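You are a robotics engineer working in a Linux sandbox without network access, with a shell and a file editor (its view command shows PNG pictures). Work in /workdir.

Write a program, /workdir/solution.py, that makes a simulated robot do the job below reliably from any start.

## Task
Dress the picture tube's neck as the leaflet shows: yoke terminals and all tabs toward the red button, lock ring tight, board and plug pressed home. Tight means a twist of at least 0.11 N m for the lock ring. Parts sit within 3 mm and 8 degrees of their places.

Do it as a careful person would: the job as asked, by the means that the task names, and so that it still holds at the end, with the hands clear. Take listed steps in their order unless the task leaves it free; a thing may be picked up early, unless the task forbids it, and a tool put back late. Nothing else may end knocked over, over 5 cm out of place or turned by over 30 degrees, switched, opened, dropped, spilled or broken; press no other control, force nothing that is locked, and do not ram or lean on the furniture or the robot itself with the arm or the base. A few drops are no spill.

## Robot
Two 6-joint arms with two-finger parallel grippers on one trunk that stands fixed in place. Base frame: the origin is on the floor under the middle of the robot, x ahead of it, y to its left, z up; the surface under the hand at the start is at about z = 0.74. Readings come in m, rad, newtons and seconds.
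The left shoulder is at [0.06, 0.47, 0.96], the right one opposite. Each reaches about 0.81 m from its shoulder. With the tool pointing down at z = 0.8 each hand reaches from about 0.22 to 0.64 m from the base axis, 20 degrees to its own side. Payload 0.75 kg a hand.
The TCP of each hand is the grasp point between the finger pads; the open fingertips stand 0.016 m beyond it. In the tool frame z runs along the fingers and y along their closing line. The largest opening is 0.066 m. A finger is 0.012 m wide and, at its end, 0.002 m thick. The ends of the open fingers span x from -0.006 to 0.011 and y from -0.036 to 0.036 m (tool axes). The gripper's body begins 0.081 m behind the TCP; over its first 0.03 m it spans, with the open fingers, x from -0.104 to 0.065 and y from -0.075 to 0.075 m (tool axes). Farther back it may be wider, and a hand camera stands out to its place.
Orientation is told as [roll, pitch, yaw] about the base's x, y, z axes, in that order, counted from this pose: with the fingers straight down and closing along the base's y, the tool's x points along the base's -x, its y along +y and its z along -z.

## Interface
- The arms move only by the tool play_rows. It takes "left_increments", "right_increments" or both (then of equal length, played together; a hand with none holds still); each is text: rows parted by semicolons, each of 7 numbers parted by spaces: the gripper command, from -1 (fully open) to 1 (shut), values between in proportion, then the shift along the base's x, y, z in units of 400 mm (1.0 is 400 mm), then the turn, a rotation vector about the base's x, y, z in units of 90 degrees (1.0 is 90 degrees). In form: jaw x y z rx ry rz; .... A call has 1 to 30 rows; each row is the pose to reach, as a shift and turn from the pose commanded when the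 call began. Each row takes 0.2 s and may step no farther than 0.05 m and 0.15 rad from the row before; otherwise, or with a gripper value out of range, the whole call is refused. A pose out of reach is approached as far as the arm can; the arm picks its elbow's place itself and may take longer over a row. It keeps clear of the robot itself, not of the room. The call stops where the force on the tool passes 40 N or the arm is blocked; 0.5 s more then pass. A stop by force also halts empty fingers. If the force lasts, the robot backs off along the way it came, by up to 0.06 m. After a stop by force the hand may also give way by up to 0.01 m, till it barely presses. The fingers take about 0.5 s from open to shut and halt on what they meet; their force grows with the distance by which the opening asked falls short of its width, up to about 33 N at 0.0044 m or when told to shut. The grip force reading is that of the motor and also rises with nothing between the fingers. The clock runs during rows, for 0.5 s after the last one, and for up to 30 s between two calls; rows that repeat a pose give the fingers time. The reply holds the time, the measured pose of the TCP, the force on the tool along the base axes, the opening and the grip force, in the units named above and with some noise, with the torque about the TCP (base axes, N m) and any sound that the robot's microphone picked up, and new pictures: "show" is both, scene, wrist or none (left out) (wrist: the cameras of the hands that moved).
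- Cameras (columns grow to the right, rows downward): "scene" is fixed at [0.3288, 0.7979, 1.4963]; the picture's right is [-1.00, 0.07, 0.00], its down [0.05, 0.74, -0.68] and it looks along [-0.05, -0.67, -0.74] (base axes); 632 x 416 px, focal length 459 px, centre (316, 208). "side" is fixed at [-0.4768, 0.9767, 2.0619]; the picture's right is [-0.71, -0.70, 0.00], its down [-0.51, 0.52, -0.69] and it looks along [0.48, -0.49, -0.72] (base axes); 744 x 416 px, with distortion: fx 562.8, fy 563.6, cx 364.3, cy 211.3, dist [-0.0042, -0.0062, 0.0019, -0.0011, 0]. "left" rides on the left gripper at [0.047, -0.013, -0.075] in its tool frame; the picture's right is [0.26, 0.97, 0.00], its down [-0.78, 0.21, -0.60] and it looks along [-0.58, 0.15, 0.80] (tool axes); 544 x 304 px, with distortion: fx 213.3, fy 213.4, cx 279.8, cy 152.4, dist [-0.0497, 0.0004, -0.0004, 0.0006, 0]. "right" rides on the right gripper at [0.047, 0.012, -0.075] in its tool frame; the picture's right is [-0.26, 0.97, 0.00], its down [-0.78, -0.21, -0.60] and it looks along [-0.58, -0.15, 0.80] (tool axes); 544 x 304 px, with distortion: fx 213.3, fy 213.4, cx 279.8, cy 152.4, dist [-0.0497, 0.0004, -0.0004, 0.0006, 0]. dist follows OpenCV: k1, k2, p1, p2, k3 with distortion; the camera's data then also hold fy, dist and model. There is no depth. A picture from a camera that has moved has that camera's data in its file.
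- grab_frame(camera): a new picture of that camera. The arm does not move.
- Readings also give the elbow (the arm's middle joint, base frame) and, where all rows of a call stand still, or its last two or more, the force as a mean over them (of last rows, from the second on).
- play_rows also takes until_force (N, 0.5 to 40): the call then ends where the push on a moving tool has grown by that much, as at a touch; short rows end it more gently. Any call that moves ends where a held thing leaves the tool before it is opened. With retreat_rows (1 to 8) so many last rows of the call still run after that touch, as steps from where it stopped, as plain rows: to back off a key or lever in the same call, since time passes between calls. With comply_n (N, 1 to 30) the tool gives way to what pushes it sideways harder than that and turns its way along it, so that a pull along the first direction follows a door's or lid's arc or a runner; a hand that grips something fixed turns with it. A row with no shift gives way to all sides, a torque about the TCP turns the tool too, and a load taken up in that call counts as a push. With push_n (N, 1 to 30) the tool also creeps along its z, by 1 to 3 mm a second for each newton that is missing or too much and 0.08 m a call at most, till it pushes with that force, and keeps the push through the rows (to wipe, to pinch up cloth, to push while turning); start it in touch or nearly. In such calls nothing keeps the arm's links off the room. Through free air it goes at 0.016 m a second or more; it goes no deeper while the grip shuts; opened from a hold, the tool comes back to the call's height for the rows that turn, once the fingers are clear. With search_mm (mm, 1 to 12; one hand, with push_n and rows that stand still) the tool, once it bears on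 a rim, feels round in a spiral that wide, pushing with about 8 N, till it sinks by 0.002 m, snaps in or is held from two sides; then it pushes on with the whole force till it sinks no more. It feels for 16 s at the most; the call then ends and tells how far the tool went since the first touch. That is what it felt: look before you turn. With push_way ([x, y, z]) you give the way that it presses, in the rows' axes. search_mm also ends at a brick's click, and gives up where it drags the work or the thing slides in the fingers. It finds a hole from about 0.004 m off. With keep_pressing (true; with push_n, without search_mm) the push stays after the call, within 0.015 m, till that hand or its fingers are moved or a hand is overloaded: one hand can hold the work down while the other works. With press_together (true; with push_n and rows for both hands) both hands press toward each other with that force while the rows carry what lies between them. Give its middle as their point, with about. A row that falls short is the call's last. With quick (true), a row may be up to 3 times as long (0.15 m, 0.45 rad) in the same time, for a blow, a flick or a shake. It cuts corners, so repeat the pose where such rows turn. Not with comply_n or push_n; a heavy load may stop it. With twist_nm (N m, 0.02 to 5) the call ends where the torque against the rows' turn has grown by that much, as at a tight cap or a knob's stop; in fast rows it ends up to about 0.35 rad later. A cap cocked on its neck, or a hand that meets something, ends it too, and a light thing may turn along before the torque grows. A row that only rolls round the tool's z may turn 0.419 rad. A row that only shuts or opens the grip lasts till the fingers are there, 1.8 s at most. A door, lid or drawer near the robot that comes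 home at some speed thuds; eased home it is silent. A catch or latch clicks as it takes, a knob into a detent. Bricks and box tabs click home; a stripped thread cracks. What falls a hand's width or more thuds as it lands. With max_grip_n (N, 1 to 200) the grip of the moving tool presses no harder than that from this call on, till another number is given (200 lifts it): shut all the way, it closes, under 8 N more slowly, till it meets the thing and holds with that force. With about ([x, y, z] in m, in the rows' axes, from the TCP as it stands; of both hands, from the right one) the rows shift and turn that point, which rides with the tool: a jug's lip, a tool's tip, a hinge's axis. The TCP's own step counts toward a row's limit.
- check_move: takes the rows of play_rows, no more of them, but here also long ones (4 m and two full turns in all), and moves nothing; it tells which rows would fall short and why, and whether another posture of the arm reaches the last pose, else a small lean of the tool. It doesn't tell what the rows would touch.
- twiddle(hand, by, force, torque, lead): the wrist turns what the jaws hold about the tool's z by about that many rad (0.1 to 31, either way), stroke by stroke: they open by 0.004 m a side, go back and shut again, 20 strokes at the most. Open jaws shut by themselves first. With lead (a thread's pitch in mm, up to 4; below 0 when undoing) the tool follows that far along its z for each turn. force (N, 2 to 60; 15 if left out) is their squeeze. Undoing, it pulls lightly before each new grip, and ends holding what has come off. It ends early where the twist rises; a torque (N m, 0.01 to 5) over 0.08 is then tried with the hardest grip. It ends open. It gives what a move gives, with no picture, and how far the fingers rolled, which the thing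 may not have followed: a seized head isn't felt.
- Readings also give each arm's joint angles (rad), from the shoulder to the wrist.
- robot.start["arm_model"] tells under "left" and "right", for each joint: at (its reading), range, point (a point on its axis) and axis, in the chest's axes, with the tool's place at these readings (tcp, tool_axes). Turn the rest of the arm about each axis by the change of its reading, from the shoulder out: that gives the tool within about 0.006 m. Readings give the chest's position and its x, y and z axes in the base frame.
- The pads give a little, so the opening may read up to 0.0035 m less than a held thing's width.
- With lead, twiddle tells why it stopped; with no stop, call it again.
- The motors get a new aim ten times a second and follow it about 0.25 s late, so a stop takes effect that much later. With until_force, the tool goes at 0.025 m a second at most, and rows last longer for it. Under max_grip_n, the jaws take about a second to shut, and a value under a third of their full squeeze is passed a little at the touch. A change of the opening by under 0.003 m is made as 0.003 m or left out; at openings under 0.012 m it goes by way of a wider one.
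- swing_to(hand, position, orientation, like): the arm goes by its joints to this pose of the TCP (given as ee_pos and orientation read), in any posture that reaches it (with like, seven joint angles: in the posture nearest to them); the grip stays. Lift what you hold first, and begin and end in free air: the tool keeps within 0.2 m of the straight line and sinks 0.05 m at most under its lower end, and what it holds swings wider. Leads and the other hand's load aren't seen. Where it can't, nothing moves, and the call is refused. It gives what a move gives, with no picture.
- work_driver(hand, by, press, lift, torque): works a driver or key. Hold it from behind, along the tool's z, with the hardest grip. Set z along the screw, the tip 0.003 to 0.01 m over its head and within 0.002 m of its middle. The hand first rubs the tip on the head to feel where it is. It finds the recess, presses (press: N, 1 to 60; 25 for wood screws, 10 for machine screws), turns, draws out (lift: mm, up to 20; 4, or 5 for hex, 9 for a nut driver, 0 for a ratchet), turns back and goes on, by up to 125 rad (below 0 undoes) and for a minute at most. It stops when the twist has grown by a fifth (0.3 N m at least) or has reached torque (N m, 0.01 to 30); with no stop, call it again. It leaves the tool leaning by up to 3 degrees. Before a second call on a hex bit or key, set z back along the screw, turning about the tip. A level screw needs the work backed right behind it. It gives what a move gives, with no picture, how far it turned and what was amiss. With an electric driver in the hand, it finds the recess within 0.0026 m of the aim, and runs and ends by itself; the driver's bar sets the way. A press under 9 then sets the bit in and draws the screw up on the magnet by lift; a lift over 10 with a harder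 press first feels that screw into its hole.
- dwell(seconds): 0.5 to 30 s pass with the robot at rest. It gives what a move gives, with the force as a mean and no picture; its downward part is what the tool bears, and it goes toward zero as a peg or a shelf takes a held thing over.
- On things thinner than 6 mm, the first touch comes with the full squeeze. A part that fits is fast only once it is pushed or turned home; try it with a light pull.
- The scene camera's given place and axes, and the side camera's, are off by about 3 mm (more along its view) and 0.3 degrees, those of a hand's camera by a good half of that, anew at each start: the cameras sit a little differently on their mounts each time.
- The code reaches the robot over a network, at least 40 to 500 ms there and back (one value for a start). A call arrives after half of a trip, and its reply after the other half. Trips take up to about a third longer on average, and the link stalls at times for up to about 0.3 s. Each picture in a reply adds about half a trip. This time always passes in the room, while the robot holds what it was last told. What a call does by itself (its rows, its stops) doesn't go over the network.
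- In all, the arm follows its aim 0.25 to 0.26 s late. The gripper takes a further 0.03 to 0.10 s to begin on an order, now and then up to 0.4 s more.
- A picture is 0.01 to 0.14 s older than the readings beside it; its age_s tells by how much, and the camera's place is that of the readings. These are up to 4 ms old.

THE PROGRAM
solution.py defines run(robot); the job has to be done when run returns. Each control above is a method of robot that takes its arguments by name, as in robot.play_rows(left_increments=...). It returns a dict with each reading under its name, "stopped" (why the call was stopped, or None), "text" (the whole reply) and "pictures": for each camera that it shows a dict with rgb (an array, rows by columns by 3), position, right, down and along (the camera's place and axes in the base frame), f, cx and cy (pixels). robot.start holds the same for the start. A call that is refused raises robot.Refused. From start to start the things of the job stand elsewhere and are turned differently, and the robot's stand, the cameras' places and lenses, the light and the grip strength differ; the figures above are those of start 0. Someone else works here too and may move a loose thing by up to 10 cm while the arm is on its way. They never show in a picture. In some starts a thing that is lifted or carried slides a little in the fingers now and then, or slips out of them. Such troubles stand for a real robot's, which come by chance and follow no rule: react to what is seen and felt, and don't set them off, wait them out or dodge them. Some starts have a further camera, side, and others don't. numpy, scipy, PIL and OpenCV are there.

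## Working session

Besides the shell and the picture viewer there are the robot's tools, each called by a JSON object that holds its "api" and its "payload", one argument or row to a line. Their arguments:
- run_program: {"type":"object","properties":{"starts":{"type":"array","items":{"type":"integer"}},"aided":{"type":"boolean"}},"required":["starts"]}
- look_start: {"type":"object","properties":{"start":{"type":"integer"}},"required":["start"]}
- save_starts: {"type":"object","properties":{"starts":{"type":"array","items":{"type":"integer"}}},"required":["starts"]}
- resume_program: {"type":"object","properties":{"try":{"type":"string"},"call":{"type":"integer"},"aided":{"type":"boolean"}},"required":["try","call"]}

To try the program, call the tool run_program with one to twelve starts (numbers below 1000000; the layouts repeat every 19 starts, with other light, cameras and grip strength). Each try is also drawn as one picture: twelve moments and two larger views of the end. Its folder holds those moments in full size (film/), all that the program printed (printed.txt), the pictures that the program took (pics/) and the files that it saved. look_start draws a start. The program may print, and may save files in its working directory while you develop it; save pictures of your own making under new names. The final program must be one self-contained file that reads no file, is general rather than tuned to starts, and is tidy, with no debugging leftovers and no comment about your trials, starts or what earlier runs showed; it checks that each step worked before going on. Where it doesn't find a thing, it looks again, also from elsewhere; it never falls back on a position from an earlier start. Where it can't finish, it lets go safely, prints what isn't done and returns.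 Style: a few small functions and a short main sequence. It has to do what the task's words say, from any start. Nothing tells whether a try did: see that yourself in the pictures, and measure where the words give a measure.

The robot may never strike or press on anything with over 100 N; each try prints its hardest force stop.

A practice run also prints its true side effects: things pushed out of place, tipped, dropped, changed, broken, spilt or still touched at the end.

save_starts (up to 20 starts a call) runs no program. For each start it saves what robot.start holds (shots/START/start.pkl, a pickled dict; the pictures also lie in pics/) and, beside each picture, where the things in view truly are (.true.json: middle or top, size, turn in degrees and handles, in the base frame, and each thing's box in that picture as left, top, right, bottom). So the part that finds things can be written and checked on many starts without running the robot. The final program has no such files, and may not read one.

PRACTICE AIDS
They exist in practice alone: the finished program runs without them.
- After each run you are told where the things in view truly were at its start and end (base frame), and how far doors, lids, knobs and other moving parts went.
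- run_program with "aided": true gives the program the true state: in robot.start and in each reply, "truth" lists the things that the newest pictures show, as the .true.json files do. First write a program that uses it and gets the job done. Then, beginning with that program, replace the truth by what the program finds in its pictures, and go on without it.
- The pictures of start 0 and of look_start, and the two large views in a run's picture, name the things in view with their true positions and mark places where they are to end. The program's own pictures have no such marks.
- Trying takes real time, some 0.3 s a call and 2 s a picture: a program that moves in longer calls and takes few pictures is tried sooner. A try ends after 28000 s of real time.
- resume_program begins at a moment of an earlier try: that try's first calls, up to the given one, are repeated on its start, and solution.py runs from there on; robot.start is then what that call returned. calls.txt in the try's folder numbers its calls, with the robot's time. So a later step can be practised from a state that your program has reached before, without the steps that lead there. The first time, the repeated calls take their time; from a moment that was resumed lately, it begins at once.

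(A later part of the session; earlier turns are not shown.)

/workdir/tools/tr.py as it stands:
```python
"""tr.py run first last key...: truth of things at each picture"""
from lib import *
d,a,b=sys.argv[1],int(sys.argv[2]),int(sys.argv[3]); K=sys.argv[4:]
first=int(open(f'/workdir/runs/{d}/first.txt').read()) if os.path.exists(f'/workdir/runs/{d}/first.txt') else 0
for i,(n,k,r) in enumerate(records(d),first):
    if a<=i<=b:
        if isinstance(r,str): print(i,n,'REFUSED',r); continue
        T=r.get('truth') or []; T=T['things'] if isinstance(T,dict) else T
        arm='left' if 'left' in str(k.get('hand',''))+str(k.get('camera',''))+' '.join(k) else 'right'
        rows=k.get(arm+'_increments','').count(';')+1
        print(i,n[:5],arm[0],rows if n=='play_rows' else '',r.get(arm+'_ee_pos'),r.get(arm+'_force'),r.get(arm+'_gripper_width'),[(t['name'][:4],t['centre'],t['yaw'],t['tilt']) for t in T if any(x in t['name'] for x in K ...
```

View /workdir/v/a.png

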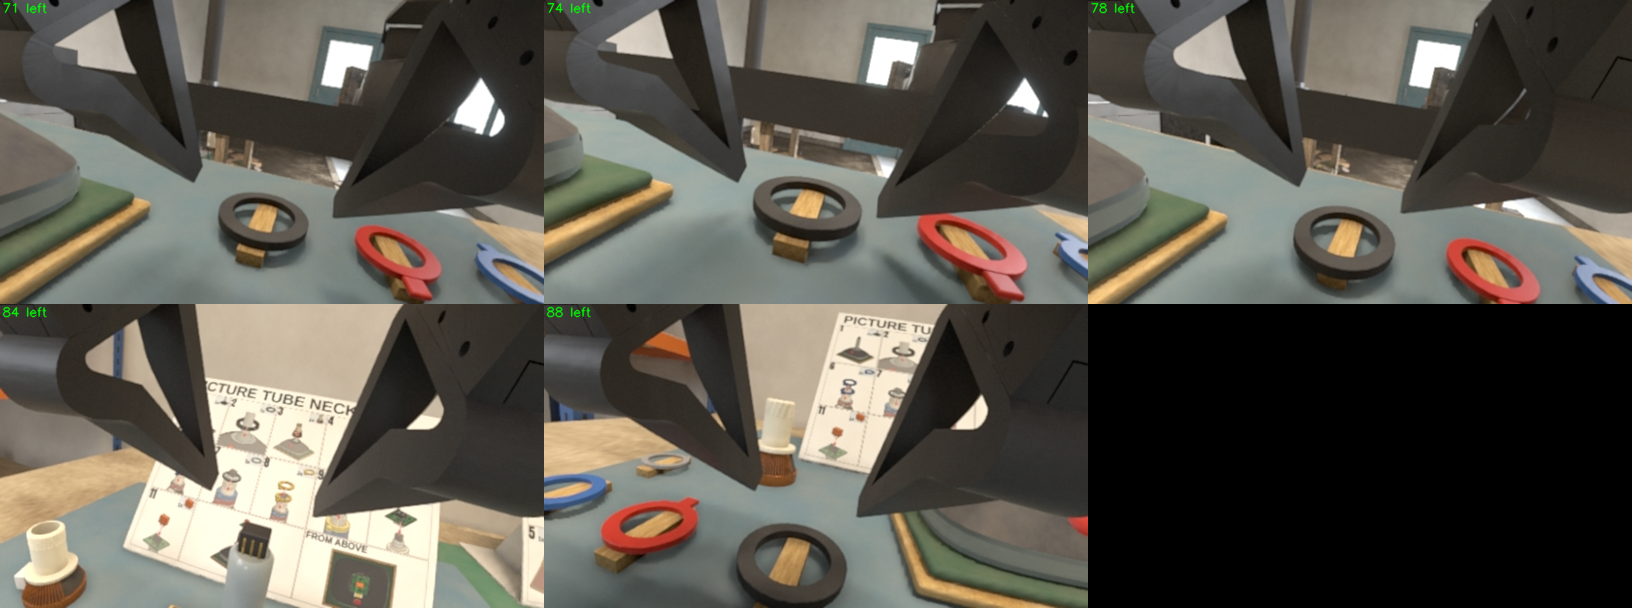

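```bash
cd /workdir/tools && for r in 047_start5 047_start6 047_start12 047_start14; do echo $r; grep -m1 checkpoint ../runs/$r/log.txt;  grep -A12 -m1 "^cushion" ../runs/$r/log.txt | cut -c1-170; python3 tr.py $r 70 96 cushion | cut -c1-150 | grep -v "^[0-9]* grab"; done
```

```text
047_start5
== checkpoint 62 cushion cpu 69
cushion left cost 1.94 lean 40 True [ 0.83  0.88  1.35  0.23  1.59 -2.88] cpu 72 95.8
   mark [-0.27 -0.43  0.24 -0.31  0.14 -0.  ] True 0.73
   mark [-0.17 -0.63  0.1  -0.    0.03 -0.  ] True 0.76
   width 0.0483 0.055 0.6 [-0.14 -0.09 -0.9   0.01 -0.02  0.08]
   cushion [0.61] [ 5.67 -1.42  0.   -0.   -0.    0.  ]
   cushion [0.33] [11.35 -5.67  0.    0.   -0.   -0.  ]
   miss [-0.18  1.06 -0.3  -0.22  0.    0.03] shift [-0. -0. -0.]
   down [ 1.22 -1.22  0.48 -0.43  0.06 -0.28] 5.0 [0.9, 0.2, -2.1]
   shoulder 60 0.0
== checkpoint 89 yoke cpu 77
yoke left cost 0.02 lean 16 True [ 0.51  0.35  1.93  0.43  0.84 -1.59] cpu 77 184.2
   turned yoke 0.61 39.99999999999052
Setback: the yoke is not where it was.
70 play_ l 4 [0.2984, 0.149, 0.7873] [-0.7, 0.4, -1.0] 0.066 [('rubb', [0.285, 0.16, 0.759], -90.0, 0)]  
71 play_ l 4 [0.2967, 0.1492, 0.786] [-2.9, 1.5, -1.2] 0.066 [('rubb', [0.285, 0.16, 0.759], -90.0, 0)]  
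73 play_ l 5 [0.2865, 0.1546, 0.772] [-3.6, 2.7, 0.1] 0.066 [('rubb', [0.285, 0.16, 0.759], -90.0, 0)]  
74 play_ l 3 [0.2864, 0.1545, 0.7721] [1.7, -0.3, -0.1] 0.0483 [('rubb', [0.285, 0.16, 0.759], -90.0, 0)]  
75 play_ l 12 [0.3017, 0.1451, 0.8106] [-3.0, 3.2, 0.0] 0.0485 [('rubb', [0.3, 0.15, 0.795], -90.0, 0)]  
77 swing l  [0.3208, 0.126, 0.9356] [3.7, -2.5, -1.3] 0.0483 [('rubb', [0.322, 0.126, 0.916], -92.0, 17)]  
78 swing l  [0.3672, 0.0056, 1.0631] [-4.3, 11.2, -3.6] 0.0483 [('rubb', [0.371, 0.0, 1.047], 105.0, 2)]  
79 swing l  [0.368, 0.0039, 0.9698] [0.6, -1.3, 4.0] 0.0483 [('rubb', [0.372, -0.001, 0.954], 106.0, 0)]  
80 play_ l 4 [0.3682, 0.005, 0.9635] [-1.2, 4.4, -1.5] 0.0483 [('rubb', [0.372, 0.0, 0.947], 106.0, 0)]  
81 play_ l 4 [0.3704, 0.0019, 0.9643] [2.6, -5.1, 0.4] 0.0483 [('rubb', [0.374, -0.003, 0.948], 105.0, 0)]  
82 play_ l 4 [0.3702, 0.0034, 0.9638] [3.3, -7.0, -0.5] 0.0483 [('rubb', [0.374, -0.002, 0.948], 105.0, 0)]  
84 play_ l 29 [0.3705, 0.005, 0.838] [0.9, 0.2, -2.1] 0.0531 [('rubb', [0.373, 0.0, 0.822], 105.0, 1)]  
85 play_ l 3 [0.3708, 0.0035, 0.8384] [2.7, -6.7, -0.8] 0.063 [('rubb', [0.374, 0.0, 0.821], 105.0, 0)]  
86 play_ l 5 [0.3703, 0.0043, 0.8525] [1.5, -3.3, -1.9] 0.063 [('rubb', [0.374, 0.0, 0.821], 105.0, 0)]  
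88 play_ l 21 [0.3695, 0.0042, 0.9596] [2.5, -3.6, -0.6] 0.063 [('rubb', [0.374, 0.0, 0.821], 105.0, 0)]  
90 play_ l 3 [0.3696, 0.0053, 0.9597] [1.4, -1.8, -0.8] 0.0442 [('rubb', [0.374, 0.0, 0.821], 105.0, 0)]  
91 swing l  [0.3676, 0.0124, 1.0417] [1.8, -4.2, -1.2] 0.0442 [('rubb', [0.374, 0.0, 0.821], 105.0, 0)]  
92 swing l  [0.3807, 0.2355, 0.8786] [6.1, -5.5, -1.7] 0.0442 [('rubb', [0.374, 0.0, 0.821], 105.0, 0)]  
94 swing l  [0.3904, 0.2399, 0.8855] [5.9, -3.4, -2.4] 0.0442 [('rubb', [0.374, 0.0, 0.821], 105.0, 0)]  
96 swing l  [0.3587, 0.2322, 0.879] [5.8, -3.6, -1.4] 0.0442 [('rubb', [0.374, 0.0, 0.821], 105.0, 0)]  
047_start6
== checkpoint 63 cushion cpu 67
cushion left cost 0.51 lean 40 True [ 0.64  0.68  1.8   0.67  1.11 -2.48] cpu 68 104.0
   mark [-0.03 -0.29  0.45  0.54 -0.64 -0.  ] True 0.7
   mark [ 0.12 -0.5   0.2   0.01 -0.03 -0.  ] True 0.65
   width 0.0482 0.055 1.4 [-0.1   0.63 -0.34 -0.07  0.01  0.1 ]
   cushion [0.5] [-1.36 -1.36  0.    0.   -0.    0.  ]
   cushion [0.62] [-1.36 -1.36 -0.   -0.    0.   -0.  ]
   miss [ 0.38  2.19  0.49  0.14  0.15 -0.24] shift [-0.2  -0.56 -0.31]
   cushion [0.63] [ 0.   -1.36  0.   -0.   -0.   -0.  ]
   miss [ 1.56 -3.24 -0.28 -0.27 -0.23  0.19] shift [-0.33 -0.38 -0.36]
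   cushion [0.65] [-1.36 -1.36 -0.    0.    0.    0.  ]
   miss [ 1.48 -0.13 -0.36 -0.12 -0.2   0.18] shift [-0.33 -0.49 -0.43]
   down [-0.79 -0.58  0.91 -0.45 -0.07  0.14] 4.6 [4.4, -6.0, -0.8]
   shoulder 61 0.0
70 play_ l 6 [0.2971, 0.1712, 0.7806] [0.1, 0.8, -0.6] 0.066 [('rubb', [0.285, 0.16, 0.759], -90.0, 0)]  
71 play_ l 4 [0.2954, 0.171, 0.7802] [-0.8, 0.2, -0.5] 0.066 [('rubb', [0.285, 0.16, 0.759], -90.0, 0)]  
72 play_ l 4 [0.296, 0.1714, 0.7788] [-0.6, 0.6, -0.7] 0.066 [('rubb', [0.285, 0.16, 0.759], -90.0, 0)]  
73 play_ l 4 [0.2973, 0.1697, 0.78] [3.9, -4.0, -2.8] 0.066 [('rubb', [0.285, 0.16, 0.759], -90.0, 0)]  
74 play_ l 4 [0.2957, 0.1715, 0.7787] [-0.1, 0.0, -1.5] 0.066 [('rubb', [0.285, 0.16, 0.759], -90.0, 0)]  
75 play_ l 4 [0.2962, 0.1697, 0.7808] [4.5, -3.0, -2.9] 0.066 [('rubb', [0.285, 0.16, 0.759], -90.0, 0)]  
76 play_ l 4 [0.2957, 0.1724, 0.7797] [-2.4, 2.0, -1.1] 0.066 [('rubb', [0.285, 0.16, 0.759], -90.0, 0)]  
77 play_ l 4 [0.2957, 0.171, 0.7788] [1.9, -0.9, -1.4] 0.066 [('rubb', [0.285, 0.16, 0.759], -90.0, 0)]  
79 play_ l 5 [0.2853, 0.1643, 0.7648] [-1.8, 0.7, 0.0] 0.066 [('rubb', [0.285, 0.16, 0.759], -90.0, 0)]  
80 play_ l 3 [0.2857, 0.1641, 0.7646] [1.5, -1.1, 0.1] 0.0482 [('rubb', [0.285, 0.159, 0.759], -90.0, 0)]  
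81 play_ l 12 [0.3017, 0.173, 0.8021] [1.1, -1.3, -2.0] 0.0482 [('rubb', [0.301, 0.168, 0.797], -90.0, 0)]  
83 swing l  [0.3173, 0.1623, 0.8581] [0.6, -2.7, -3.6] 0.0482 [('rubb', [0.317, 0.157, 0.853], -91.0, 8)]  
84 swing l  [0.3679, 0.0079, 1.0499] [-0.4, 1.8, -4.4] 0.0482 [('rubb', [0.37, 0.004, 1.046], -45.0, 8)]  
85 swing l  [0.3736, 0.0019, 0.9683] [0.7, -0.1, 2.4] 0.0482 [('rubb', [0.376, -0.001, 0.964], -45.0, 0)]  
86 play_ l 4 [0.3718, 0.0036, 0.9596] [-1.0, 2.1, -1.5] 0.0482 [('rubb', [0.374, 0.0, 0.955], -45.0, 1)]  
88 play_ l 4 [0.3746, 0.0025, 0.9596] [-1.3, 0.5, -1.4] 0.0482 [('rubb', [0.377, -0.001, 0.955], -45.0, 0)]  
89 play_ l 4 [0.3739, 0.0028, 0.9575] [0.9, -0.3, -1.0] 0.0482 [('rubb', [0.376, -0.001, 0.953], -45.0, 0)]  
90 play_ l 4 [0.3742, 0.0017, 0.9613] [3.6, -3.3, 1.2] 0.0482 [('rubb', [0.376, -0.002, 0.957], -45.0, 0)]  
91 play_ l 4 [0.3718, 0.0034, 0.9594] [-5.0, 5.9, -1.1] 0.0482 [('rubb', [0.374, 0.0, 0.955], -45.0, 1)]  
92 play_ l 4 [0.3743, 0.0014, 0.9587] [0.7, -0.8, -1.7] 0.0482 [('rubb', [0.377, -0.002, 0.954], -45.0, 0)]  
94 play_ l 4 [0.3746, 0.0012, 0.9611] [1.8, -2.7, 0.7] 0.0482 [('rubb', [0.377, -0.002, 0.957], -45.0, 0)]  
95 play_ l 4 [0.3748, 0.0024, 0.9579] [5.8, -6.6, 0.9] 0.0482 [('rubb', [0.377, -0.001, 0.953], -45.0, 0)]  
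96 play_ l 4 [0.3738, 0.0025, 0.9589] [0.4, 0.0, -1.1] 0.0482 [('rubb', [0.376, -0.001, 0.954], -45.0, 0)]  
047_start12
== checkpoint 65 cushion cpu 67
cushion left cost 0.87 lean 40 True [ 0.75  0.73  1.66  0.96  1.   -2.18] cpu 69 97.3
   mark [ 0.05 -0.12 -0.01 -0.2   0.33  0.  ] True 0.77
   mark [ 0.15 -0.22  0.09  0.02 -0.04  0.  ] True 0.65
   width 0.0488 0.055 2.4 [-0.53  0.95 -0.24 -0.1   0.01  0.11]
   cushion [0.43] [ 4.03  6.72  0.   -0.    0.    0.  ]
   cushion [0.47] [ 5.38  9.41  0.   -0.   -0.    0.  ]
   miss [-0.03  1.45  0.7   0.13 -0.38 -0.1 ] shift [ 0.4  -0.03 -0.58]
   down [ 0.28 -0.99  1.03 -0.17  0.16  0.07] 5.5 [3.5, -1.8, -1.3]
   shoulder 61 0.0
== checkpoint 94 yoke cpu 73
yoke right cost 0.26 lean 32 True [ 0.99  1.01  0.79 -0.03  0.82  0.1 ] cpu 73 143.4
   mark [ 0.28  0.28  0.61  0.01  0.02 -0.18] True 0.86
   mark [ 0.24  0.23 -0.01 -0.03  0.07 -0.26] True 0.8
70 swing l  [0.3188, 0.0808, 0.816] [-0.4, -0.1, 2.7] 0.0661 [('rubb', [0.285, 0.06, 0.759], -90.0, 0)]  
72 play_ l 6 [0.3063, 0.0707, 0.7942] [0.5, -0.8, -2.1] 0.0661 [('rubb', [0.285, 0.06, 0.759], -90.0, 0)]  
74 play_ l 5 [0.2968, 0.0618, 0.7793] [-3.5, 2.8, 0.5] 0.0661 [('rubb', [0.285, 0.06, 0.759], -90.0, 0)]  
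75 play_ l 4 [0.298, 0.0604, 0.7789] [-1.8, 1.3, -1.3] 0.0661 [('rubb', [0.285, 0.06, 0.759], -90.0, 0)]  
76 play_ l 4 [0.2978, 0.0594, 0.7807] [1.1, -0.5, -1.0] 0.0661 [('rubb', [0.285, 0.06, 0.759], -90.0, 0)]  
77 play_ l 4 [0.2966, 0.0608, 0.7782] [0.2, -0.9, -1.5] 0.0661 [('rubb', [0.285, 0.06, 0.759], -90.0, 0)]  
78 play_ l 4 [0.2978, 0.0589, 0.781] [0.9, -0.9, -0.9] 0.0661 [('rubb', [0.285, 0.06, 0.759], -90.0, 0)]  
79 play_ l 4 [0.2975, 0.0603, 0.779] [3.0, -2.1, -1.9] 0.0661 [('rubb', [0.285, 0.06, 0.759], -90.0, 0)]  
80 play_ l 3 [0.2974, 0.0597, 0.7797] [2.6, -1.3, 0.2] 0.0488 [('rubb', [0.285, 0.06, 0.759], -91.0, 0)]  
81 play_ l 12 [0.3098, 0.0723, 0.8178] [0.2, 0.6, -2.1] 0.0484 [('rubb', [0.299, 0.072, 0.794], -91.0, 0)]  
83 swing l  [0.3076, 0.0742, 0.8574] [-0.1, 0.8, -4.4] 0.0482 [('rubb', [0.297, 0.074, 0.832], -91.0, 0)]  
84 swing l  [0.3703, -0.0831, 1.0755] [-0.9, 2.7, -2.9] 0.0482 [('rubb', [0.367, -0.095, 1.054], -47.0, 8)]  
85 swing l  [0.3765, -0.0912, 0.9832] [0.0, 0.5, 3.4] 0.0482 [('rubb', [0.372, -0.1, 0.96], -47.0, 0)]  
86 play_ l 5 [0.3776, -0.0906, 0.9747] [0.9, -0.3, -0.1] 0.0482 [('rubb', [0.372, -0.099, 0.952], -47.0, 0)]  
87 play_ l 4 [0.3786, -0.0896, 0.9727] [-2.9, 3.6, -2.9] 0.0482 [('rubb', [0.374, -0.098, 0.95], -46.0, 0)]  
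89 play_ l 29 [0.3838, -0.0916, 0.8471] [3.5, -1.8, -1.3] 0.0547 [('rubb', [0.375, -0.099, 0.825], -46.0, 0)]  
90 play_ l 3 [0.3833, -0.0916, 0.8472] [-0.5, -0.7, -1.2] 0.0648 [('rubb', [0.375, -0.099, 0.821], -46.0, 0)]  
91 play_ l 5 [0.3832, -0.0926, 0.8642] [6.0, -6.6, -0.1] 0.0648 [('rubb', [0.375, -0.099, 0.821], -46.0, 0)]  
93 play_ l 21 [0.3812, -0.0924, 0.9704] [4.2, -5.6, 0.4] 0.0648 [('rubb', [0.375, -0.099, 0.821], -46.0, 0)]  
95 play_ r 3 [0.2961, -0.4947, 1.1125] [-1.1, 0.3, -1.2] 0.0439 [('rubb', [0.375, -0.099, 0.821], -46.0, 0)]  
96 swing l  [0.3754, -0.0846, 1.0685] [6.9, -9.6, 3.0] 0.0648 [('rubb', [0.375, -0.099, 0.821], -46.0, 0)]  
047_start14
== checkpoint 67 cushion cpu 63
cushion left cost 1.04 lean 40 True [ 0.96  0.5   2.23 -1.05  0.86  2.52] cpu 65 110.5
   turned yoke 0.61 140.00000000004223
   mark [-0.13  0.03  0.79  0.36  0.26  0.  ] True 0.65
   mark [ 0.01  0.09  0.2  -0.02  0.01  0.  ] True 0.63
   width 0.0482 0.055 1.6 [-0.05  1.34  0.61 -0.24  0.11  0.06]
   cushion [0.63] [ 0.    2.67 -0.   -0.    0.    0.  ]
   cushion [0.64] [ 0.  0.  0. -0. -0. -0.]
   miss [-0.42 -0.23 -0.15 -0.19  0.    0.2 ] shift [0.13 0.04 0.06]
   down [ 0.11  0.84  0.45  0.03 -0.18  0.1 ] 5.4 [-1.5, 0.0, 0.9]
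   shoulder 61 0.0
== checkpoint 96 yoke cpu 71
yoke left cost 0.00 lean 8 True [ 0.3   0.27  2.05 -0.14  0.7   0.37] cpu 71 191.4
   mark [ 2.69  3.29 -1.74  0.13 -0.65 -0.07] True 0.91
70 swing r  [0.2961, -0.4934, 1.1086] [0.2, 1.8, -3.4] 0.066 [('rubb', [0.335, 0.31, 0.759], -90.0, 0)]  
71 swing l  [0.3187, 0.2787, 0.8064] [1.1, -1.0, 3.3] 0.066 [('rubb', [0.335, 0.31, 0.759], -90.0, 0)]  
73 play_ l 6 [0.3279, 0.2889, 0.7862] [1.9, -2.2, -2.4] 0.066 [('rubb', [0.335, 0.31, 0.759], -90.0, 0)]  
74 play_ l 4 [0.3284, 0.29, 0.7865] [1.9, -1.2, -3.2] 0.066 [('rubb', [0.335, 0.31, 0.759], -90.0, 0)]  
75 play_ l 4 [0.3288, 0.2909, 0.7873] [0.0, -0.6, -0.2] 0.066 [('rubb', [0.335, 0.31, 0.759], -90.0, 0)]  
77 play_ l 6 [0.3378, 0.2979, 0.7708] [1.5, -2.7, -0.9] 0.066 [('rubb', [0.335, 0.31, 0.759], -90.0, 0)]  
78 play_ l 4 [0.3363, 0.3015, 0.7703] [-0.4, 0.8, -1.6] 0.066 [('rubb', [0.335, 0.31, 0.759], -90.0, 0)]  
79 play_ l 4 [0.3379, 0.3002, 0.7704] [0.8, -2.1, -3.1] 0.066 [('rubb', [0.335, 0.31, 0.759], -90.0, 0)]  
80 play_ l 3 [0.337, 0.3004, 0.7701] [-1.9, 0.8, 0.1] 0.0482 [('rubb', [0.334, 0.311, 0.759], -90.0, 0)]  
81 play_ l 12 [0.3245, 0.289, 0.8092] [1.2, -0.1, -0.9] 0.0485 [('rubb', [0.321, 0.299, 0.797], -90.0, 0)]  
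83 swing l  [0.3407, 0.2617, 0.9022] [1.1, -1.7, -2.6] 0.0485 [('rubb', [0.34, 0.269, 0.889], -91.0, 17)]  
84 swing l  [0.3649, 0.107, 1.0441] [-6.1, 3.0, -2.0] 0.0482 [('rubb', [0.37, 0.106, 1.041], 141.0, 10)]  
85 swing l  [0.4229, 0.1543, 0.9654] [-1.3, 0.1, 1.1] 0.0485 [('rubb', [0.428, 0.154, 0.962], 150.0, 0)]  
86 play_ l 4 [0.4195, 0.1542, 0.9562] [-1.9, 1.0, -3.3] 0.0482 [('rubb', [0.424, 0.154, 0.953], 149.0, 1)]  
87 play_ l 4 [0.4204, 0.1516, 0.9592] [-2.5, 1.3, -1.4] 0.0485 [('rubb', [0.425, 0.152, 0.956], 149.0, 0)]  
88 play_ l 4 [0.4188, 0.1488, 0.9581] [-3.0, 0.5, -1.2] 0.0482 [('rubb', [0.424, 0.149, 0.954], 149.0, 0)]  
89 play_ l 4 [0.4205, 0.1513, 0.9581] [0.3, 0.3, -1.7] 0.0482 [('rubb', [0.425, 0.152, 0.955], 150.0, 0)]  
91 play_ l 29 [0.4184, 0.1482, 0.8329] [-1.5, 0.0, 0.9] 0.0548 [('rubb', [0.426, 0.151, 0.828], 149.0, 0)]  
92 play_ l 3 [0.4194, 0.149, 0.8325] [-0.4, 0.2, -1.7] 0.065 [('rubb', [0.426, 0.15, 0.821], 149.0, 0)]  
93 play_ l 5 [0.4195, 0.1505, 0.8466] [2.3, -1.4, -1.3] 0.065 [('rubb', [0.426, 0.15, 0.821], 149.0, 0)]  
95 play_ l 22 [0.4213, 0.1534, 0.9554] [-1.0, 0.6, -1.0] 0.065 [('rubb', [0.426, 0.15, 0.821], 149.0, 0)]  
```

```bash
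cd /workdir/tools && cat jumps.py && ls ../runs | tr '\n' ' ' && python3 jumps.py $(ls ../runs | grep "^04[2-7]_") | cut -c1-250
```

```text
"""things that moved while no hand was near, and slides in the fingers"""
from lib import *
for d in sys.argv[1:]:
    first=int(open(f'/workdir/runs/{d}/first.txt').read()) if os.path.exists(f'/workdir/runs/{d}/first.txt') else 0
    last={}; hands={}; hist=[]
    for i,(n,k,r) in enumerate(records(d),first):
        if isinstance(r,str): continue
        T=r.get('truth') or []; T=T['things'] if isinstance(T,dict) else T
        prev=dict(hands)
        for a in('left','right'):
            if a+'_ee_pos' in r: hands[a]=np.array(r[a+'_ee_pos'])
        for nm in {t['name'] for t in T}:
            now=[np.array(t['centre']) for t in T if t['name']==nm]
            if nm in last and len(now)<=2 and 'ring' not in nm[-4:] or nm=='lock ring' and nm in last:
                p,q=last[nm][0],now[0]
                if length(p-q)>.012 and abs(p[2]-q[2])<.012 and min(length(h-p) for h in [*prev.values()])>.05:
                    print(d,i,n,nm,p,'->',q,'hand was %.2f now %.2f'%(min(length(h-p) for h in prev.values()),min(length(h-p) for h in hands.values())),'clock',r.get('clock'))
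            last[nm]=now
002_start3 003_start3 004_start15 005_start8 006_start1 006_start8 007_start8 008_start8 009_start8 010_start1 010_start3 010_start8 011_start0 011_start11 011_start12 011_start18 011_start2 011_start4 011_start6 011_start9 012_start0 012_start4 013_start0 013_start4 014_start0 014_start4 015_start4 016_start0 016_start4 017_start4 018_start4 019_start0 019_start3 019_start4 020_start0 021_start0 022_start0 022_start4 023_start4 024_start0 025_start1 025_start4 026_start4 027_start4 028_start4 029_start4 030_start4 031_start4 032_start3 032_start4 033_start4 034_start4 035_start4 036_start4 037_start4 038_start4 039_start4 040_start4 041_start19 041_start21 041_start23 041_start26 041_start28 041_start29 041_start33 041_start37 042_start1 042_start4 042_start7 043_start4 044_start1 044_start4 044_start7 045_start1 046_start4 047_start0 047_start10 047_start12 047_start14 047_start5 047_start6 044_start4 477 play_rows lock ring [0.37 0.04 0.75] -> [0.41 0.07 0.75] hand was 0.06 now 0.03 clock 878.9
047_start0 867 grab_frame spark gap plug [ 0.37 -0.05  0.75] -> [ 0.42 -0.03  0.75] hand was 0.06 now 0.06 clock None
047_start0 868 swing_to spark gap plug [ 0.42 -0.03  0.75] -> [ 0.43 -0.02  0.75] hand was 0.10 now 0.36 clock 1951.6
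047_start10 67 swing_to deflection yoke [0.38 0.22 0.79] -> [0.4  0.24 0.79] hand was 0.43 now 0.11 clock 159.6
047_start10 68 swing_to deflection yoke [0.4  0.24 0.79] -> [0.44 0.28 0.79] hand was 0.15 now 0.14 clock 160.8
047_start10 119 swing_to deflection yoke [0.41 0.17 0.77] -> [0.43 0.24 0.77] hand was 0.13 now 0.17 clock 266.4
```

```bash
cd /workdir/tools && python3 tr.py 047_start10 62 72 yoke cushion | cut -c1-230; python3 tr.py 044_start4 470 482 "lock" | cut -c1-200;  python3 tr.py 047_start0 855 872 "plug" | cut -c1-200; grep -h "not where\|shifted\|lost " ../runs/04[4-7]*/log.txt | sort | uniq -c
```

```text
62 swing r  [0.2793, -0.3336, 0.8631] [1.9, -0.2, -3.6] 0.066 [('rubb', [0.285, 0.16, 0.759], -90.0, 0), ('defl', [0.375, 0.221, 0.791], 67.0, 0)]  
63 swing r  [0.2743, -0.3728, 0.8592] [6.1, 3.0, -1.7] 0.066 [('rubb', [0.285, 0.16, 0.759], -90.0, 0), ('defl', [0.375, 0.221, 0.791], 67.0, 0)]  
64 swing r  [0.2574, -0.3801, 0.8253] [-1.7, -1.3, 1.6] 0.066 [('rubb', [0.285, 0.16, 0.759], -90.0, 0), ('defl', [0.375, 0.221, 0.791], 67.0, 0)]  
65 grab_ r  None None None [('rubb', [0.285, 0.16, 0.759], -90.0, 0), ('defl', [0.375, 0.221, 0.791], 67.0, 0)]  
66 swing r  [0.2957, -0.4933, 1.1071] [-0.7, 0.7, -5.1] 0.066 [('rubb', [0.285, 0.16, 0.759], -90.0, 0), ('defl', [0.375, 0.221, 0.791], 67.0, 0)]  
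67 swing l  [0.2978, 0.1598, 0.85] [1.0, 0.4, 3.0] 0.066 [('rubb', [0.285, 0.16, 0.759], -90.0, 0), ('defl', [0.404, 0.245, 0.791], 67.0, 0)]  
68 swing l  [0.2965, 0.1593, 0.8101] [0.3, -0.5, 2.7] 0.066 [('rubb', [0.285, 0.16, 0.759], -90.0, 0), ('defl', [0.438, 0.275, 0.791], 66.0, 0)]  
69 grab_ l  None None None [('rubb', [0.285, 0.16, 0.759], -90.0, 0), ('defl', [0.438, 0.275, 0.791], 66.0, 0)]  
70 swing l  [0.2886, 0.1744, 0.8124] [-2.2, 3.8, 1.0] 0.066 [('rubb', [0.285, 0.16, 0.759], -90.0, 0), ('defl', [0.438, 0.275, 0.791], 66.0, 0)]  
71 grab_ l  None None None [('rubb', [0.285, 0.16, 0.759], -90.0, 0), ('defl', [0.438, 0.275, 0.791], 66.0, 0)]  
72 swing l  [0.2899, 0.1411, 0.8668] [0.3, -3.1, -3.8] 0.066 [('rubb', [0.285, 0.16, 0.759], -90.0, 0), ('defl', [0.438, 0.275, 0.791], 66.0, 0)]  
470 grab_ l  None None None [('lock', [0.37, 0.04, 0.754], -90.0, 0)]  
471 play_ l 9 [0.3756, 0.1889, 0.9637] [2.1, -3.0, 0.5] 0.0549 [('lock', [0.37, 0.04, 0.754], -90.0, 0)]  
472 grab_ l  None None None [('lock', [0.37, 0.04, 0.754], -90.0, 0)]  
473 play_ l 3 [0.3756, 0.189, 0.9637] [1.6, -1.2, 1.1] 0.0549 [('lock', [0.37, 0.04, 0.754], -90.0, 0)]  
474 swing l  [0.3731, 0.0287, 1.0848] [-5.5, 9.3, -4.0] 0.0549 [('lock', [0.37, 0.04, 0.754], -90.0, 0)]  
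475 swing l  [0.3712, 0.0332, 0.8127] [0.7, 0.1, 2.7] 0.0549 [('lock', [0.37, 0.04, 0.754], -90.0, 0)]  
476 grab_ l  None None None [('lock', [0.373, 0.042, 0.754], -90.0, 0)]  
477 play_ l 6 [0.3695, 0.0369, 0.7864] [0.5, -0.1, 0.0] 0.0549 [('lock', [0.413, 0.071, 0.754], -89.0, 0)]  
478 play_ l 4 [0.3683, 0.0374, 0.7851] [-0.5, 1.5, -1.8] 0.0549 [('lock', [0.413, 0.071, 0.754], -89.0, 0)]  
479 play_ l 4 [0.3701, 0.0361, 0.7857] [2.7, -3.3, -0.7] 0.0549 [('lock', [0.413, 0.071, 0.754], -89.0, 0)]  
480 grab_ l  None None None [('lock', [0.413, 0.071, 0.754], -89.0, 0)]  
481 swing l  [0.3651, 0.0308, 0.9051] [1.3, -1.3, -3.0] 0.0549 [('lock', [0.413, 0.071, 0.754], -89.0, 0)]  
482 grab_ l  None None None [('lock', [0.413, 0.071, 0.754], -89.0, 0)]  
855 swing r  [0.3834, -0.0474, 0.7993] [1.6, 1.9, 2.9] 0.0288 [('spar', [0.37, -0.05, 0.754], -90.0, 90)]  
856 grab_ r  None None None [('spar', [0.37, -0.05, 0.754], -90.0, 90)]  
857 swing r  [0.3579, -0.0515, 0.8001] [-7.8, -9.7, 1.7] 0.0288 [('spar', [0.37, -0.05, 0.754], -90.0, 90)]  
858 grab_ r  None None None [('spar', [0.37, -0.05, 0.754], -90.0, 90)]  
859 swing r  [0.3695, -0.0355, 0.8814] [9.0, 11.2, -0.5] 0.0288 [('spar', [0.37, -0.05, 0.754], -90.0, 90)]  
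860 swing r  [0.3724, -0.0698, 0.8] [4.3, 7.2, -2.7] 0.0288 [('spar', [0.37, -0.05, 0.754], -90.0, 90)]  
861 grab_ r  None None None [('spar', [0.37, -0.05, 0.754], -90.0, 90)]  
862 play_ l 3 [0.2942, 0.4946, 1.111] [0.6, -0.2, 0.8] 0.0343 [('spar', [0.37, -0.05, 0.754], -90.0, 90)]  
863 swing r  [0.2963, -0.4938, 1.1083] [5.7, 0.1, 3.7] 0.0288 [('spar', [0.37, -0.05, 0.754], -90.0, 90)]  
864 swing l  [0.4575, 0.3281, 1.1111] [-5.5, 3.3, -3.1] 0.0343 [('spar', [0.37, -0.05, 0.754], -90.0, 90)]  
865 swing l  [0.4088, -0.011, 1.0979] [-5.3, 9.3, -2.0] 0.0343 [('spar', [0.37, -0.05, 0.754], -90.0, 90)]  
866 swing l  [0.3335, -0.0532, 0.8031] [-1.1, 3.6, 2.3] 0.0343 [('spar', [0.37, -0.05, 0.754], -90.0, 90)]  
867 grab_ l  None None None [('spar', [0.418, -0.03, 0.754], -76.0, 90)]  
868 swing l  [0.3332, -0.0578, 1.1023] [1.0, -7.0, -1.0] 0.0343 [('spar', [0.435, -0.023, 0.754], -74.0, 90)]  
869 swing l  [0.447, 0.298, 1.1129] [6.8, -5.1, 2.6] 0.0343 [('spar', [0.435, -0.023, 0.754], -74.0, 90)]  
870 swing l  [0.2964, 0.4954, 1.1095] [4.6, -1.5, 3.1] 0.0343 [('spar', [0.435, -0.023, 0.754], -74.0, 90)]  
871 swing r  [0.4352, -0.011, 0.9724] [-9.3, -9.2, -2.6] 0.0288 [('spar', [0.435, -0.023, 0.754], -74.0, 90)]  
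872 swing r  [0.4221, -0.0278, 0.7998] [-0.5, 0.2, 3.5] 0.0288 [('spar', [0.435, -0.023, 0.754], -74.0, 90)]  
      1    lost cushion 0.0
      1    lost lock ring 0.000419517788219608
      1    lost plug 0.032284252393551816
      1    lost plug 1.6255123747026117e-16
      1    lost yoke 0.07869833058969998
      1 Setback: the lock ring is not where it was.
      1 Setback: the plug is not where it was.
      1 Setback: the yoke is not where it was.
```

```bash
cd /workdir && for s in 5 6 12 14 10; do echo "=== $s"; grep -v "^   \(mark\|miss\|width\|down\|grip\|press\|stroke\|tabs\)" runs/047_start$s/log.txt | sed -n '/checkpoint/,$p' | cut -c1-170 | grep -v "^   entered.*share 0.[6-9]\|^   seated.*\] tilt [01].*\[0" ; done | head -220
```

```text
=== 5
== checkpoint 62 cushion cpu 69
cushion left cost 1.94 lean 40 True [ 0.83  0.88  1.35  0.23  1.59 -2.88] cpu 72 95.8
   cushion [0.61] [ 5.67 -1.42  0.   -0.   -0.    0.  ]
   cushion [0.33] [11.35 -5.67  0.    0.   -0.   -0.  ]
   shoulder 60 0.0
== checkpoint 89 yoke cpu 77
yoke left cost 0.02 lean 16 True [ 0.51  0.35  1.93  0.43  0.84 -1.59] cpu 77 184.2
   turned yoke 0.61 39.99999999999052
Setback: the yoke is not where it was.
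   examined yoke [380.78 227.33 748.21] slant 0 [np.float64(0.71), np.float64(0.88), np.float64(0.82)]
yoke left cost 0.10 lean 16 True [ 0.51  0.44  1.79  0.35  1.04 -2.1 ] cpu 118 200.9
== checkpoint 147 red ring cpu 122
red ring right cost 0.00 lean 8 True [ 0.47  0.37  2.2   0.01  0.46 -0.04] cpu 122 138.0
== checkpoint 181 red ring cpu 126
red ring left cost 0.00 lean 8 True [ 0.73  0.4   2.14  0.18  0.71 -2.5 ] cpu 127 307.2
== checkpoint 213 spacer cpu 132
spacer right cost 0.00 lean 8 True [ 0.91  0.54  1.85  0.06  0.91 -2.78] cpu 132 365.6
   entered [ 0.14  0.46 -9.92  0.4  -0.31 -0.29] share 0.57 tipped 0.6 [0.0, -0.9, -0.7]
== checkpoint 251 blue ring cpu 139
blue ring right cost 0.07 lean 8 True [ 0.82  0.32  2.29 -0.11  0.42  0.41] cpu 140 486.6
== checkpoint 291 blue ring cpu 145
blue ring left cost 0.22 lean 8 True [ 0.65  0.23  2.47 -0.24  0.33  0.94] cpu 145 423.0
== checkpoint 327 spacer cpu 149
spacer left cost 0.00 lean 8 True [ 0.39  0.44  2.06  0.21  0.73 -2.34] cpu 149 614.2
   entered [-0.02  0.08 -6.97  1.76 -2.43  0.7 ] share 0.44 tipped 3.1 [-4.9, 6.1, -2.7]
Setback: the spacer is not seen to sit right.
   examined spacer [377.73   0.44 880.23] slant 4 [np.float64(0.75), np.float64(0.67), np.float64(0.77)]
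   direct inf ferry inf 8 165.243558388
Setback: no way is found to bring the spacer to the neck.
   examined spacer [377.79   0.3  880.29] slant 3 [np.float64(0.71), np.float64(0.68), np.float64(0.74)]
   direct inf ferry inf 8 174.192541779
Setback: no way is found to bring the spacer to the neck.
   examined spacer [377.67   0.32 879.75] slant 6 [np.float64(0.67), np.float64(0.63), np.float64(0.7)]
spacer right cost 0.37 lean 16 True [ 0.97  0.72  1.02  0.    1.26 -0.01] cpu 181 768.9
   entered [ 0.35  0.65 -9.12 -0.52  1.43  0.74] share 0.37 tipped 1.8 [-0.8, 0.1, -2.3]
== checkpoint 456 yellow ring cpu 186
yellow ring right cost 0.00 lean 8 True [ 0.65  0.45  2.04 -0.04  0.54  0.17] cpu 186 832.2
== checkpoint 492 yellow ring cpu 190
yellow ring right cost 0.04 lean 8 True [ 0.56  0.32  2.29  0.12  0.67 -2.67] cpu 190 890.1
== checkpoint 527 lock ring cpu 194
lock ring right cost 0.12 lean 8 True [ 1.08  0.71  1.51  0.16  0.99 -1.88] cpu 195 949.1
Setback: the lock ring cannot be set down as it is held.
Setback: the lock ring cannot be set down as it is held.
Setback: the lock ring cannot be set down as it is held.
Setback: the lock ring cannot be set down as it is held.
Setback: the lock ring cannot be set down as it is held.
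Setback: the lock ring cannot be set down as it is held.
Setback: the lock ring cannot be set down as it is held.
Setback: the lock ring cannot be set down as it is held.
Setback: the lock ring cannot be set down as it is held.
Setback: the lock ring cannot be set down as it is held.
Stopped: the lock ring could not be fitted. Not done: lock ring, board, plug.
While standing clear: the lock ring cannot be set down as it is held.
end cpu 220 clock 766 calls 583 wall 989
=== 6
== checkpoint 63 cushion cpu 67
cushion left cost 0.51 lean 40 True [ 0.64  0.68  1.8   0.67  1.11 -2.48] cpu 68 104.0
   cushion [0.5] [-1.36 -1.36  0.    0.   -0.    0.  ]
   cushion [0.62] [-1.36 -1.36 -0.   -0.    0.   -0.  ]
   cushion [0.63] [ 0.   -1.36  0.   -0.   -0.   -0.  ]
   cushion [0.65] [-1.36 -1.36 -0.    0.    0.    0.  ]
   shoulder 61 0.0
== checkpoint 103 yoke cpu 72
   examined yoke [442.3  360.4  747.36] slant 15 [np.float64(0.79), np.float64(0.89), np.float64(0.78)]
yoke left cost 0.03 lean 16 True [ 0.22  0.43  1.8  -0.    1.04  2.22] cpu 111 222.2
== checkpoint 163 red ring cpu 116
red ring right cost 0.02 lean 8 True [ 0.53  0.36  2.23 -0.18  0.41  0.71] cpu 116 149.8
== checkpoint 197 red ring cpu 120
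red ring left cost 0.03 lean 8 True [ 0.76  0.4   2.14  0.1   0.7  -2.52] cpu 121 347.2
== checkpoint 242 spacer cpu 126
spacer right cost 0.00 lean 8 True [ 0.94  0.53  1.89  0.05  0.82 -2.75] cpu 126 412.2
== checkpoint 280 blue ring cpu 134
blue ring right cost 0.25 lean 0 False [ 0.84  0.35  2.23 -0.02  0.52 -2.27] cpu 135 561.8
== checkpoint 342 blue ring cpu 139
blue ring left cost 0.40 lean 8 True [ 0.69  0.23  2.48 -0.32  0.33  0.91] cpu 140 492.7
== checkpoint 376 spacer cpu 143
spacer left cost 0.00 lean 8 True [ 0.45  0.46  2.03  0.04  0.78 -2.77] cpu 143 729.7
== checkpoint 408 yellow ring cpu 149
yellow ring right cost 0.00 lean 8 True [ 0.59  0.3   2.34  0.11  0.59 -2.63] cpu 149 673.2
== checkpoint 458 yellow ring cpu 155
yellow ring right cost 0.00 lean 8 True [ 0.68  0.43  2.08 -0.07  0.45  0.23] cpu 155 879.3
== checkpoint 505 lock ring cpu 160
lock ring left cost 0.57 lean 8 True [ 1.17  0.89  1.16  0.09  1.15 -2.05] cpu 163 796.4
Setback: the lock ring cannot be set down as it is held.
Setback: the lock ring cannot be set down as it is held.
Setback: the lock ring cannot be set down as it is held.
Setback: the lock ring cannot be set down as it is held.
Setback: the lock ring cannot be set down as it is held.
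Setback: the lock ring cannot be set down as it is held.
Setback: the lock ring cannot be set down as it is held.
Setback: the lock ring cannot be set down as it is held.
Setback: the lock ring cannot be set down as it is held.
Setback: the lock ring cannot be set down as it is held.
Stopped: the lock ring could not be fitted. Not done: lock ring, board, plug.
While standing clear: the lock ring cannot be set down as it is held.
end cpu 188 clock 1077 calls 568 wall 973
=== 12
== checkpoint 65 cushion cpu 67
cushion left cost 0.87 lean 40 True [ 0.75  0.73  1.66  0.96  1.   -2.18] cpu 69 97.3
   cushion [0.43] [ 4.03  6.72  0.   -0.    0.    0.  ]
   cushion [0.47] [ 5.38  9.41  0.   -0.   -0.    0.  ]
   shoulder 61 0.0
== checkpoint 94 yoke cpu 73
yoke right cost 0.26 lean 32 True [ 0.99  1.01  0.79 -0.03  0.82  0.1 ] cpu 73 143.4
== checkpoint 135 red ring cpu 77
red ring right cost 0.00 lean 8 True [ 0.23  0.32  2.29 -0.19  0.47  0.94] cpu 78 259.9
== checkpoint 173 red ring cpu 84
red ring left cost 0.26 lean 32 True [ 0.85  0.81  1.4   0.26  1.47 -2.85] cpu 84 194.2
== checkpoint 212 spacer cpu 90
spacer right cost 0.03 lean 8 True [ 0.8   0.32  2.29 -0.24  0.55  1.56] cpu 90 330.5
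== checkpoint 246 blue ring cpu 95
blue ring right cost 0.00 lean 8 True [ 0.46  0.3   2.34  0.14  0.67 -2.78] cpu 96 454.6
== checkpoint 273 blue ring cpu 100
   direct inf ferry 0.024140924906229853 96 120.159256421
blue ring left cost 0.02 lean 8 True [ 0.76  0.42  2.08  0.22  0.75 -2.46] cpu 120 399.5
   examined blue ring [290.12  61.52 756.19] slant 0 [np.float64(0.75), np.float64(0.9), np.float64(0.85)]
blue ring right cost 0.01 lean 8 True [ 1.18  1.    0.92 -0.1   1.2   1.23] cpu 133 530.8
== checkpoint 340 spacer cpu 138
spacer left cost 0.31 lean 24 True [ 0.86  0.51  1.99 -0.61  0.7   1.97] cpu 139 592.1
   entered [ 0.73  1.86 -6.75 -2.31  2.32  2.08] share 0.47 tipped 4.0 [0.6, -1.1, -0.7]
== checkpoint 372 yellow ring cpu 143
yellow ring right cost 0.00 lean 8 True [ 0.17  0.24  2.46  0.2   0.6  -2.62] cpu 143 651.8
== checkpoint 400 yellow ring cpu 147
yellow ring right cost 0.00 lean 8 True [ 0.38  0.35  2.23  0.08  0.46 -0.19] cpu 148 755.7
== checkpoint 438 lock ring cpu 151
lock ring right cost 0.00 lean 8 True [ 0.72  0.47  1.99 -0.17  0.76  1.92] cpu 151 817.5
   entered [-0.13 -0.21 -7.16 -0.05 -0.19 -0.15] share 0.26 tipped 0.5 [1.8, 1.4, -2.7]
Setback: the lock ring cannot be set down as it is held.
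Setback: the lock ring cannot be set down as it is held.
Setback: the lock ring cannot be set down as it is held.
Setback: the lock ring cannot be set down as it is held.
   entered [-0.31  0.66 -7.32  0.26 -0.1  -0.51] share 0.29 tipped 0.6 [-1.3, -1.3, -1.6]
Setback: the lock ring cannot be set down as it is held.
   entered [ 0.43  0.92 -6.91 -1.33 -1.12 -0.4 ] share 0.33 tipped 1.8 [0.4, 0.8, -2.2]
Setback: the lock ring cannot be set down as it is held.
   entered [ 0.64  0.58 -7.27 -1.72 -1.72 -0.54] share 0.34 tipped 2.5 [-0.4, -1.0, -1.2]
   entered [-0.57 -0.35 -6.18  1.08  0.51 -1.08] share 0.31 tipped 1.6 [-1.0, -2.1, -1.9]
   entered [-0.86  0.33 -6.27  0.12 -0.13 -0.67] share 0.29 tipped 0.6 [3.9, 4.2, 0.8]
Setback: the lock ring cannot be set down as it is held.
Setback: the lock ring cannot be set down as it is held.
Setback: the lock ring cannot be set down as it is held.
   entered [-0.69 -0.82 -7.84  0.27  0.02 -0.5 ] share 0.26 tipped 0.5 [1.7, 1.9, -0.7]
Setback: the lock ring cannot be set down as it is held.
Stopped: the lock ring could not be fitted. Not done: lock ring, board, plug.
While standing clear: the lock ring cannot be set down as it is held.
end cpu 188 clock 709 calls 557 wall 1057
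=== 14
== checkpoint 67 cushion cpu 63
cushion left cost 1.04 lean 40 True [ 0.96  0.5   2.23 -1.05  0.86  2.52] cpu 65 110.5
   turned yoke 0.61 140.00000000004223
   cushion [0.63] [ 0.    2.67 -0.   -0.    0.    0.  ]
   cushion [0.64] [ 0.  0.  0. -0. -0. -0.]
   shoulder 61 0.0
== checkpoint 96 yoke cpu 71
yoke left cost 0.00 lean 8 True [ 0.3   0.27  2.05 -0.14  0.7   0.37] cpu 71 191.4
== checkpoint 137 red ring cpu 75
red ring left cost 0.00 lean 8 True [ 0.24  0.33  2.28  0.11  0.64 -2.59] cpu 76 261.4
== checkpoint 173 red ring cpu 80
   direct inf ferry 0.9499118152864404 84 91.703887311
red ring right cost 0.95 lean 8 True [ 0.76  0.68  1.58 -0.18  0.85  1.41] cpu 92 143.7
   examined red ring [ 422.05 -161.53  755.99] slant 0 [np.float64(0.88), np.float64(0.96), np.float64(0.94)]
red ring right cost 0.98 lean 48 True [ 0.44  1.05  1.06  0.67  1.58 -2.35] cpu 107 379.9
Setback: the red ring is not seen to sit right.
   examined red ring [427.03 148.31 865.65] slant 2 [np.float64(0.95), np.float64(0.94), np.float64(0.86)]
   direct inf ferry inf 84 146.303394988
Setback: no way is found to bring the red ring to the neck.
   examined red ring [427.08 148.33 865.57] slant 2 [np.float64(0.9), np.float64(0.93), np.float64(0.87)]
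   direct inf ferry inf 84 173.162918916
Setback: no way is found to bring the red ring to the neck.
   examined red ring [426.95 148.42 865.85] slant 3 [np.float64(0.91), np.float64(0.93), np.float64(0.9)]
red ring left cost 0.28 lean 24 True [ 0.71  0.34  1.76  0.05  0.68 -0.33] cpu 188 580.2
== checkpoint 326 spacer cpu 193
spacer left cost 0.00 lean 8 True [ 1.09  0.88  1.18 -0.14  0.97  0.54] cpu 193 652.4
== checkpoint 365 blue ring cpu 198
blue ring left cost 0.00 lean 8 True [-0.01  0.32  2.3   0.06  0.65 -2.8 ] cpu 198 717.0
== checkpoint 400 blue ring cpu 202
blue ring left cost 0.10 lean 16 True [ 1.18  1.08  0.8  -0.24  1.06  0.65] cpu 202 775.4
== checkpoint 446 spacer cpu 206
spacer left cost 0.00 lean 8 True [ 0.04  0.39  2.16 -0.06  0.46 -0.03] cpu 206 844.4
== checkpoint 477 yellow ring cpu 212
yellow ring left cost 0.33 lean 32 True [ 1.1   1.08  0.88 -0.48  0.75  0.74] cpu 213 896.4
== checkpoint 510 yellow ring cpu 219
   direct inf ferry 0.0009876543209876548 96 231.504370778
yellow ring right cost 0.00 lean 8 True [ 0.8   0.59  1.76  0.13  0.89 -2.42] cpu 232 465.3
   examined yellow ring [334.09 -12.15 756.36] slant 0 [np.float64(0.83), np.float64(0.89), np.float64(0.9)]
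yellow ring left cost 0.00 lean 8 True [ 1.03  1.02  0.9   0.07  1.31 -2.23] cpu 245 972.6
== checkpoint 584 lock ring cpu 250
lock ring right cost 0.92 lean 48 True [ 0.45  0.94  1.31  1.2   0.64 -1.77] cpu 250 1035.3
  [712] STOP play_rows stopped in row 17 (left hand): the torque grew by the amount asked; the commanded pose is now the measured one
   tight -0.40225142489036525 [-1.28 -5.42 -2.06 -0.43  0.86  1.84  4.26] [17, 2, 2, 1, 1, 0, 2, 0, 0, 2, 1, 2]
== checkpoint 779 board cpu 261
   pads [np.float64(-0.44), np.float64(1.55)]
   examined board [465.8   -0.56 747.66] slant 0 [np.float64(0.74), np.float64(0.83), np.float64(0.82)]
board left cost 0.17 lean 16 True [ 0.83  1.02  0.86  0.13  1.03 -0.7 ] cpu 280 1437.2
  [836] text: heard: snap
== checkpoint 842 plug cpu 287
   direct inf ferry 0.043707103100730296 48 301.082934661
plug right cost 0.04 lean 45 False [ 0.93  0.52  2.08 -1.01  0.62  2.73] cpu 301 1473.7
   examined plug [416.44 -12.49 753.22] slant 87 [np.float64(0.96), np.float64(0.83), np.float64(0.89)]
plug left cost 0.24 lean 53 False [ 1.14  0.92  1.23 -0.8   0.83  1.57] cpu 321 1566.8
REFUSED swing_to it found no way there; nothing moved
  [926] text: heard: snap
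The neck is dressed.
end cpu 328 clock 1728 calls 934 wall 1581
=== 10
== checkpoint 65 cushion cpu 68
   direct inf ferry inf 4 73.38416781
Setback: no way is found to bring the cushion to the neck.
   examined cushion [287.17 158.32 756.7 ] slant 0 [np.float64(0.53), np.float64(0.8), np.float64(0.65)]
   direct inf ferry 3.183269607730396 4 87.126759249
cushion left cost 3.18 lean 0 False [ 0.94  0.5   1.94 -0.04  0.72  0.94] cpu 87 171.6
   cushion [0.67] [ 0.   -1.17  0.    0.   -0.    0.  ]
  [98] STOP play_rows stopped in row 4 (left hand): the force on the tool passed its limit at 45 N (the readings are from after the stop); the commanded pose is now the m
Setback: the left arm was stopped: stopped in row 4 (left hand): the force on the tool passed its limit at 45 N (the readings are from after the stop); the commanded pose
   lost cushion 0.0
   lost yoke 0.07869833058969998
   found cushion 0.39 [452.59 310.35 756.  ] -2.7757964266034163e-15
Setback: the cushion cannot be set down as it is held.
   examined cushion [466.76 320.57 750.06] slant 0 [np.float64(0.78), np.float64(0.91), np.float64(0.89)]
```

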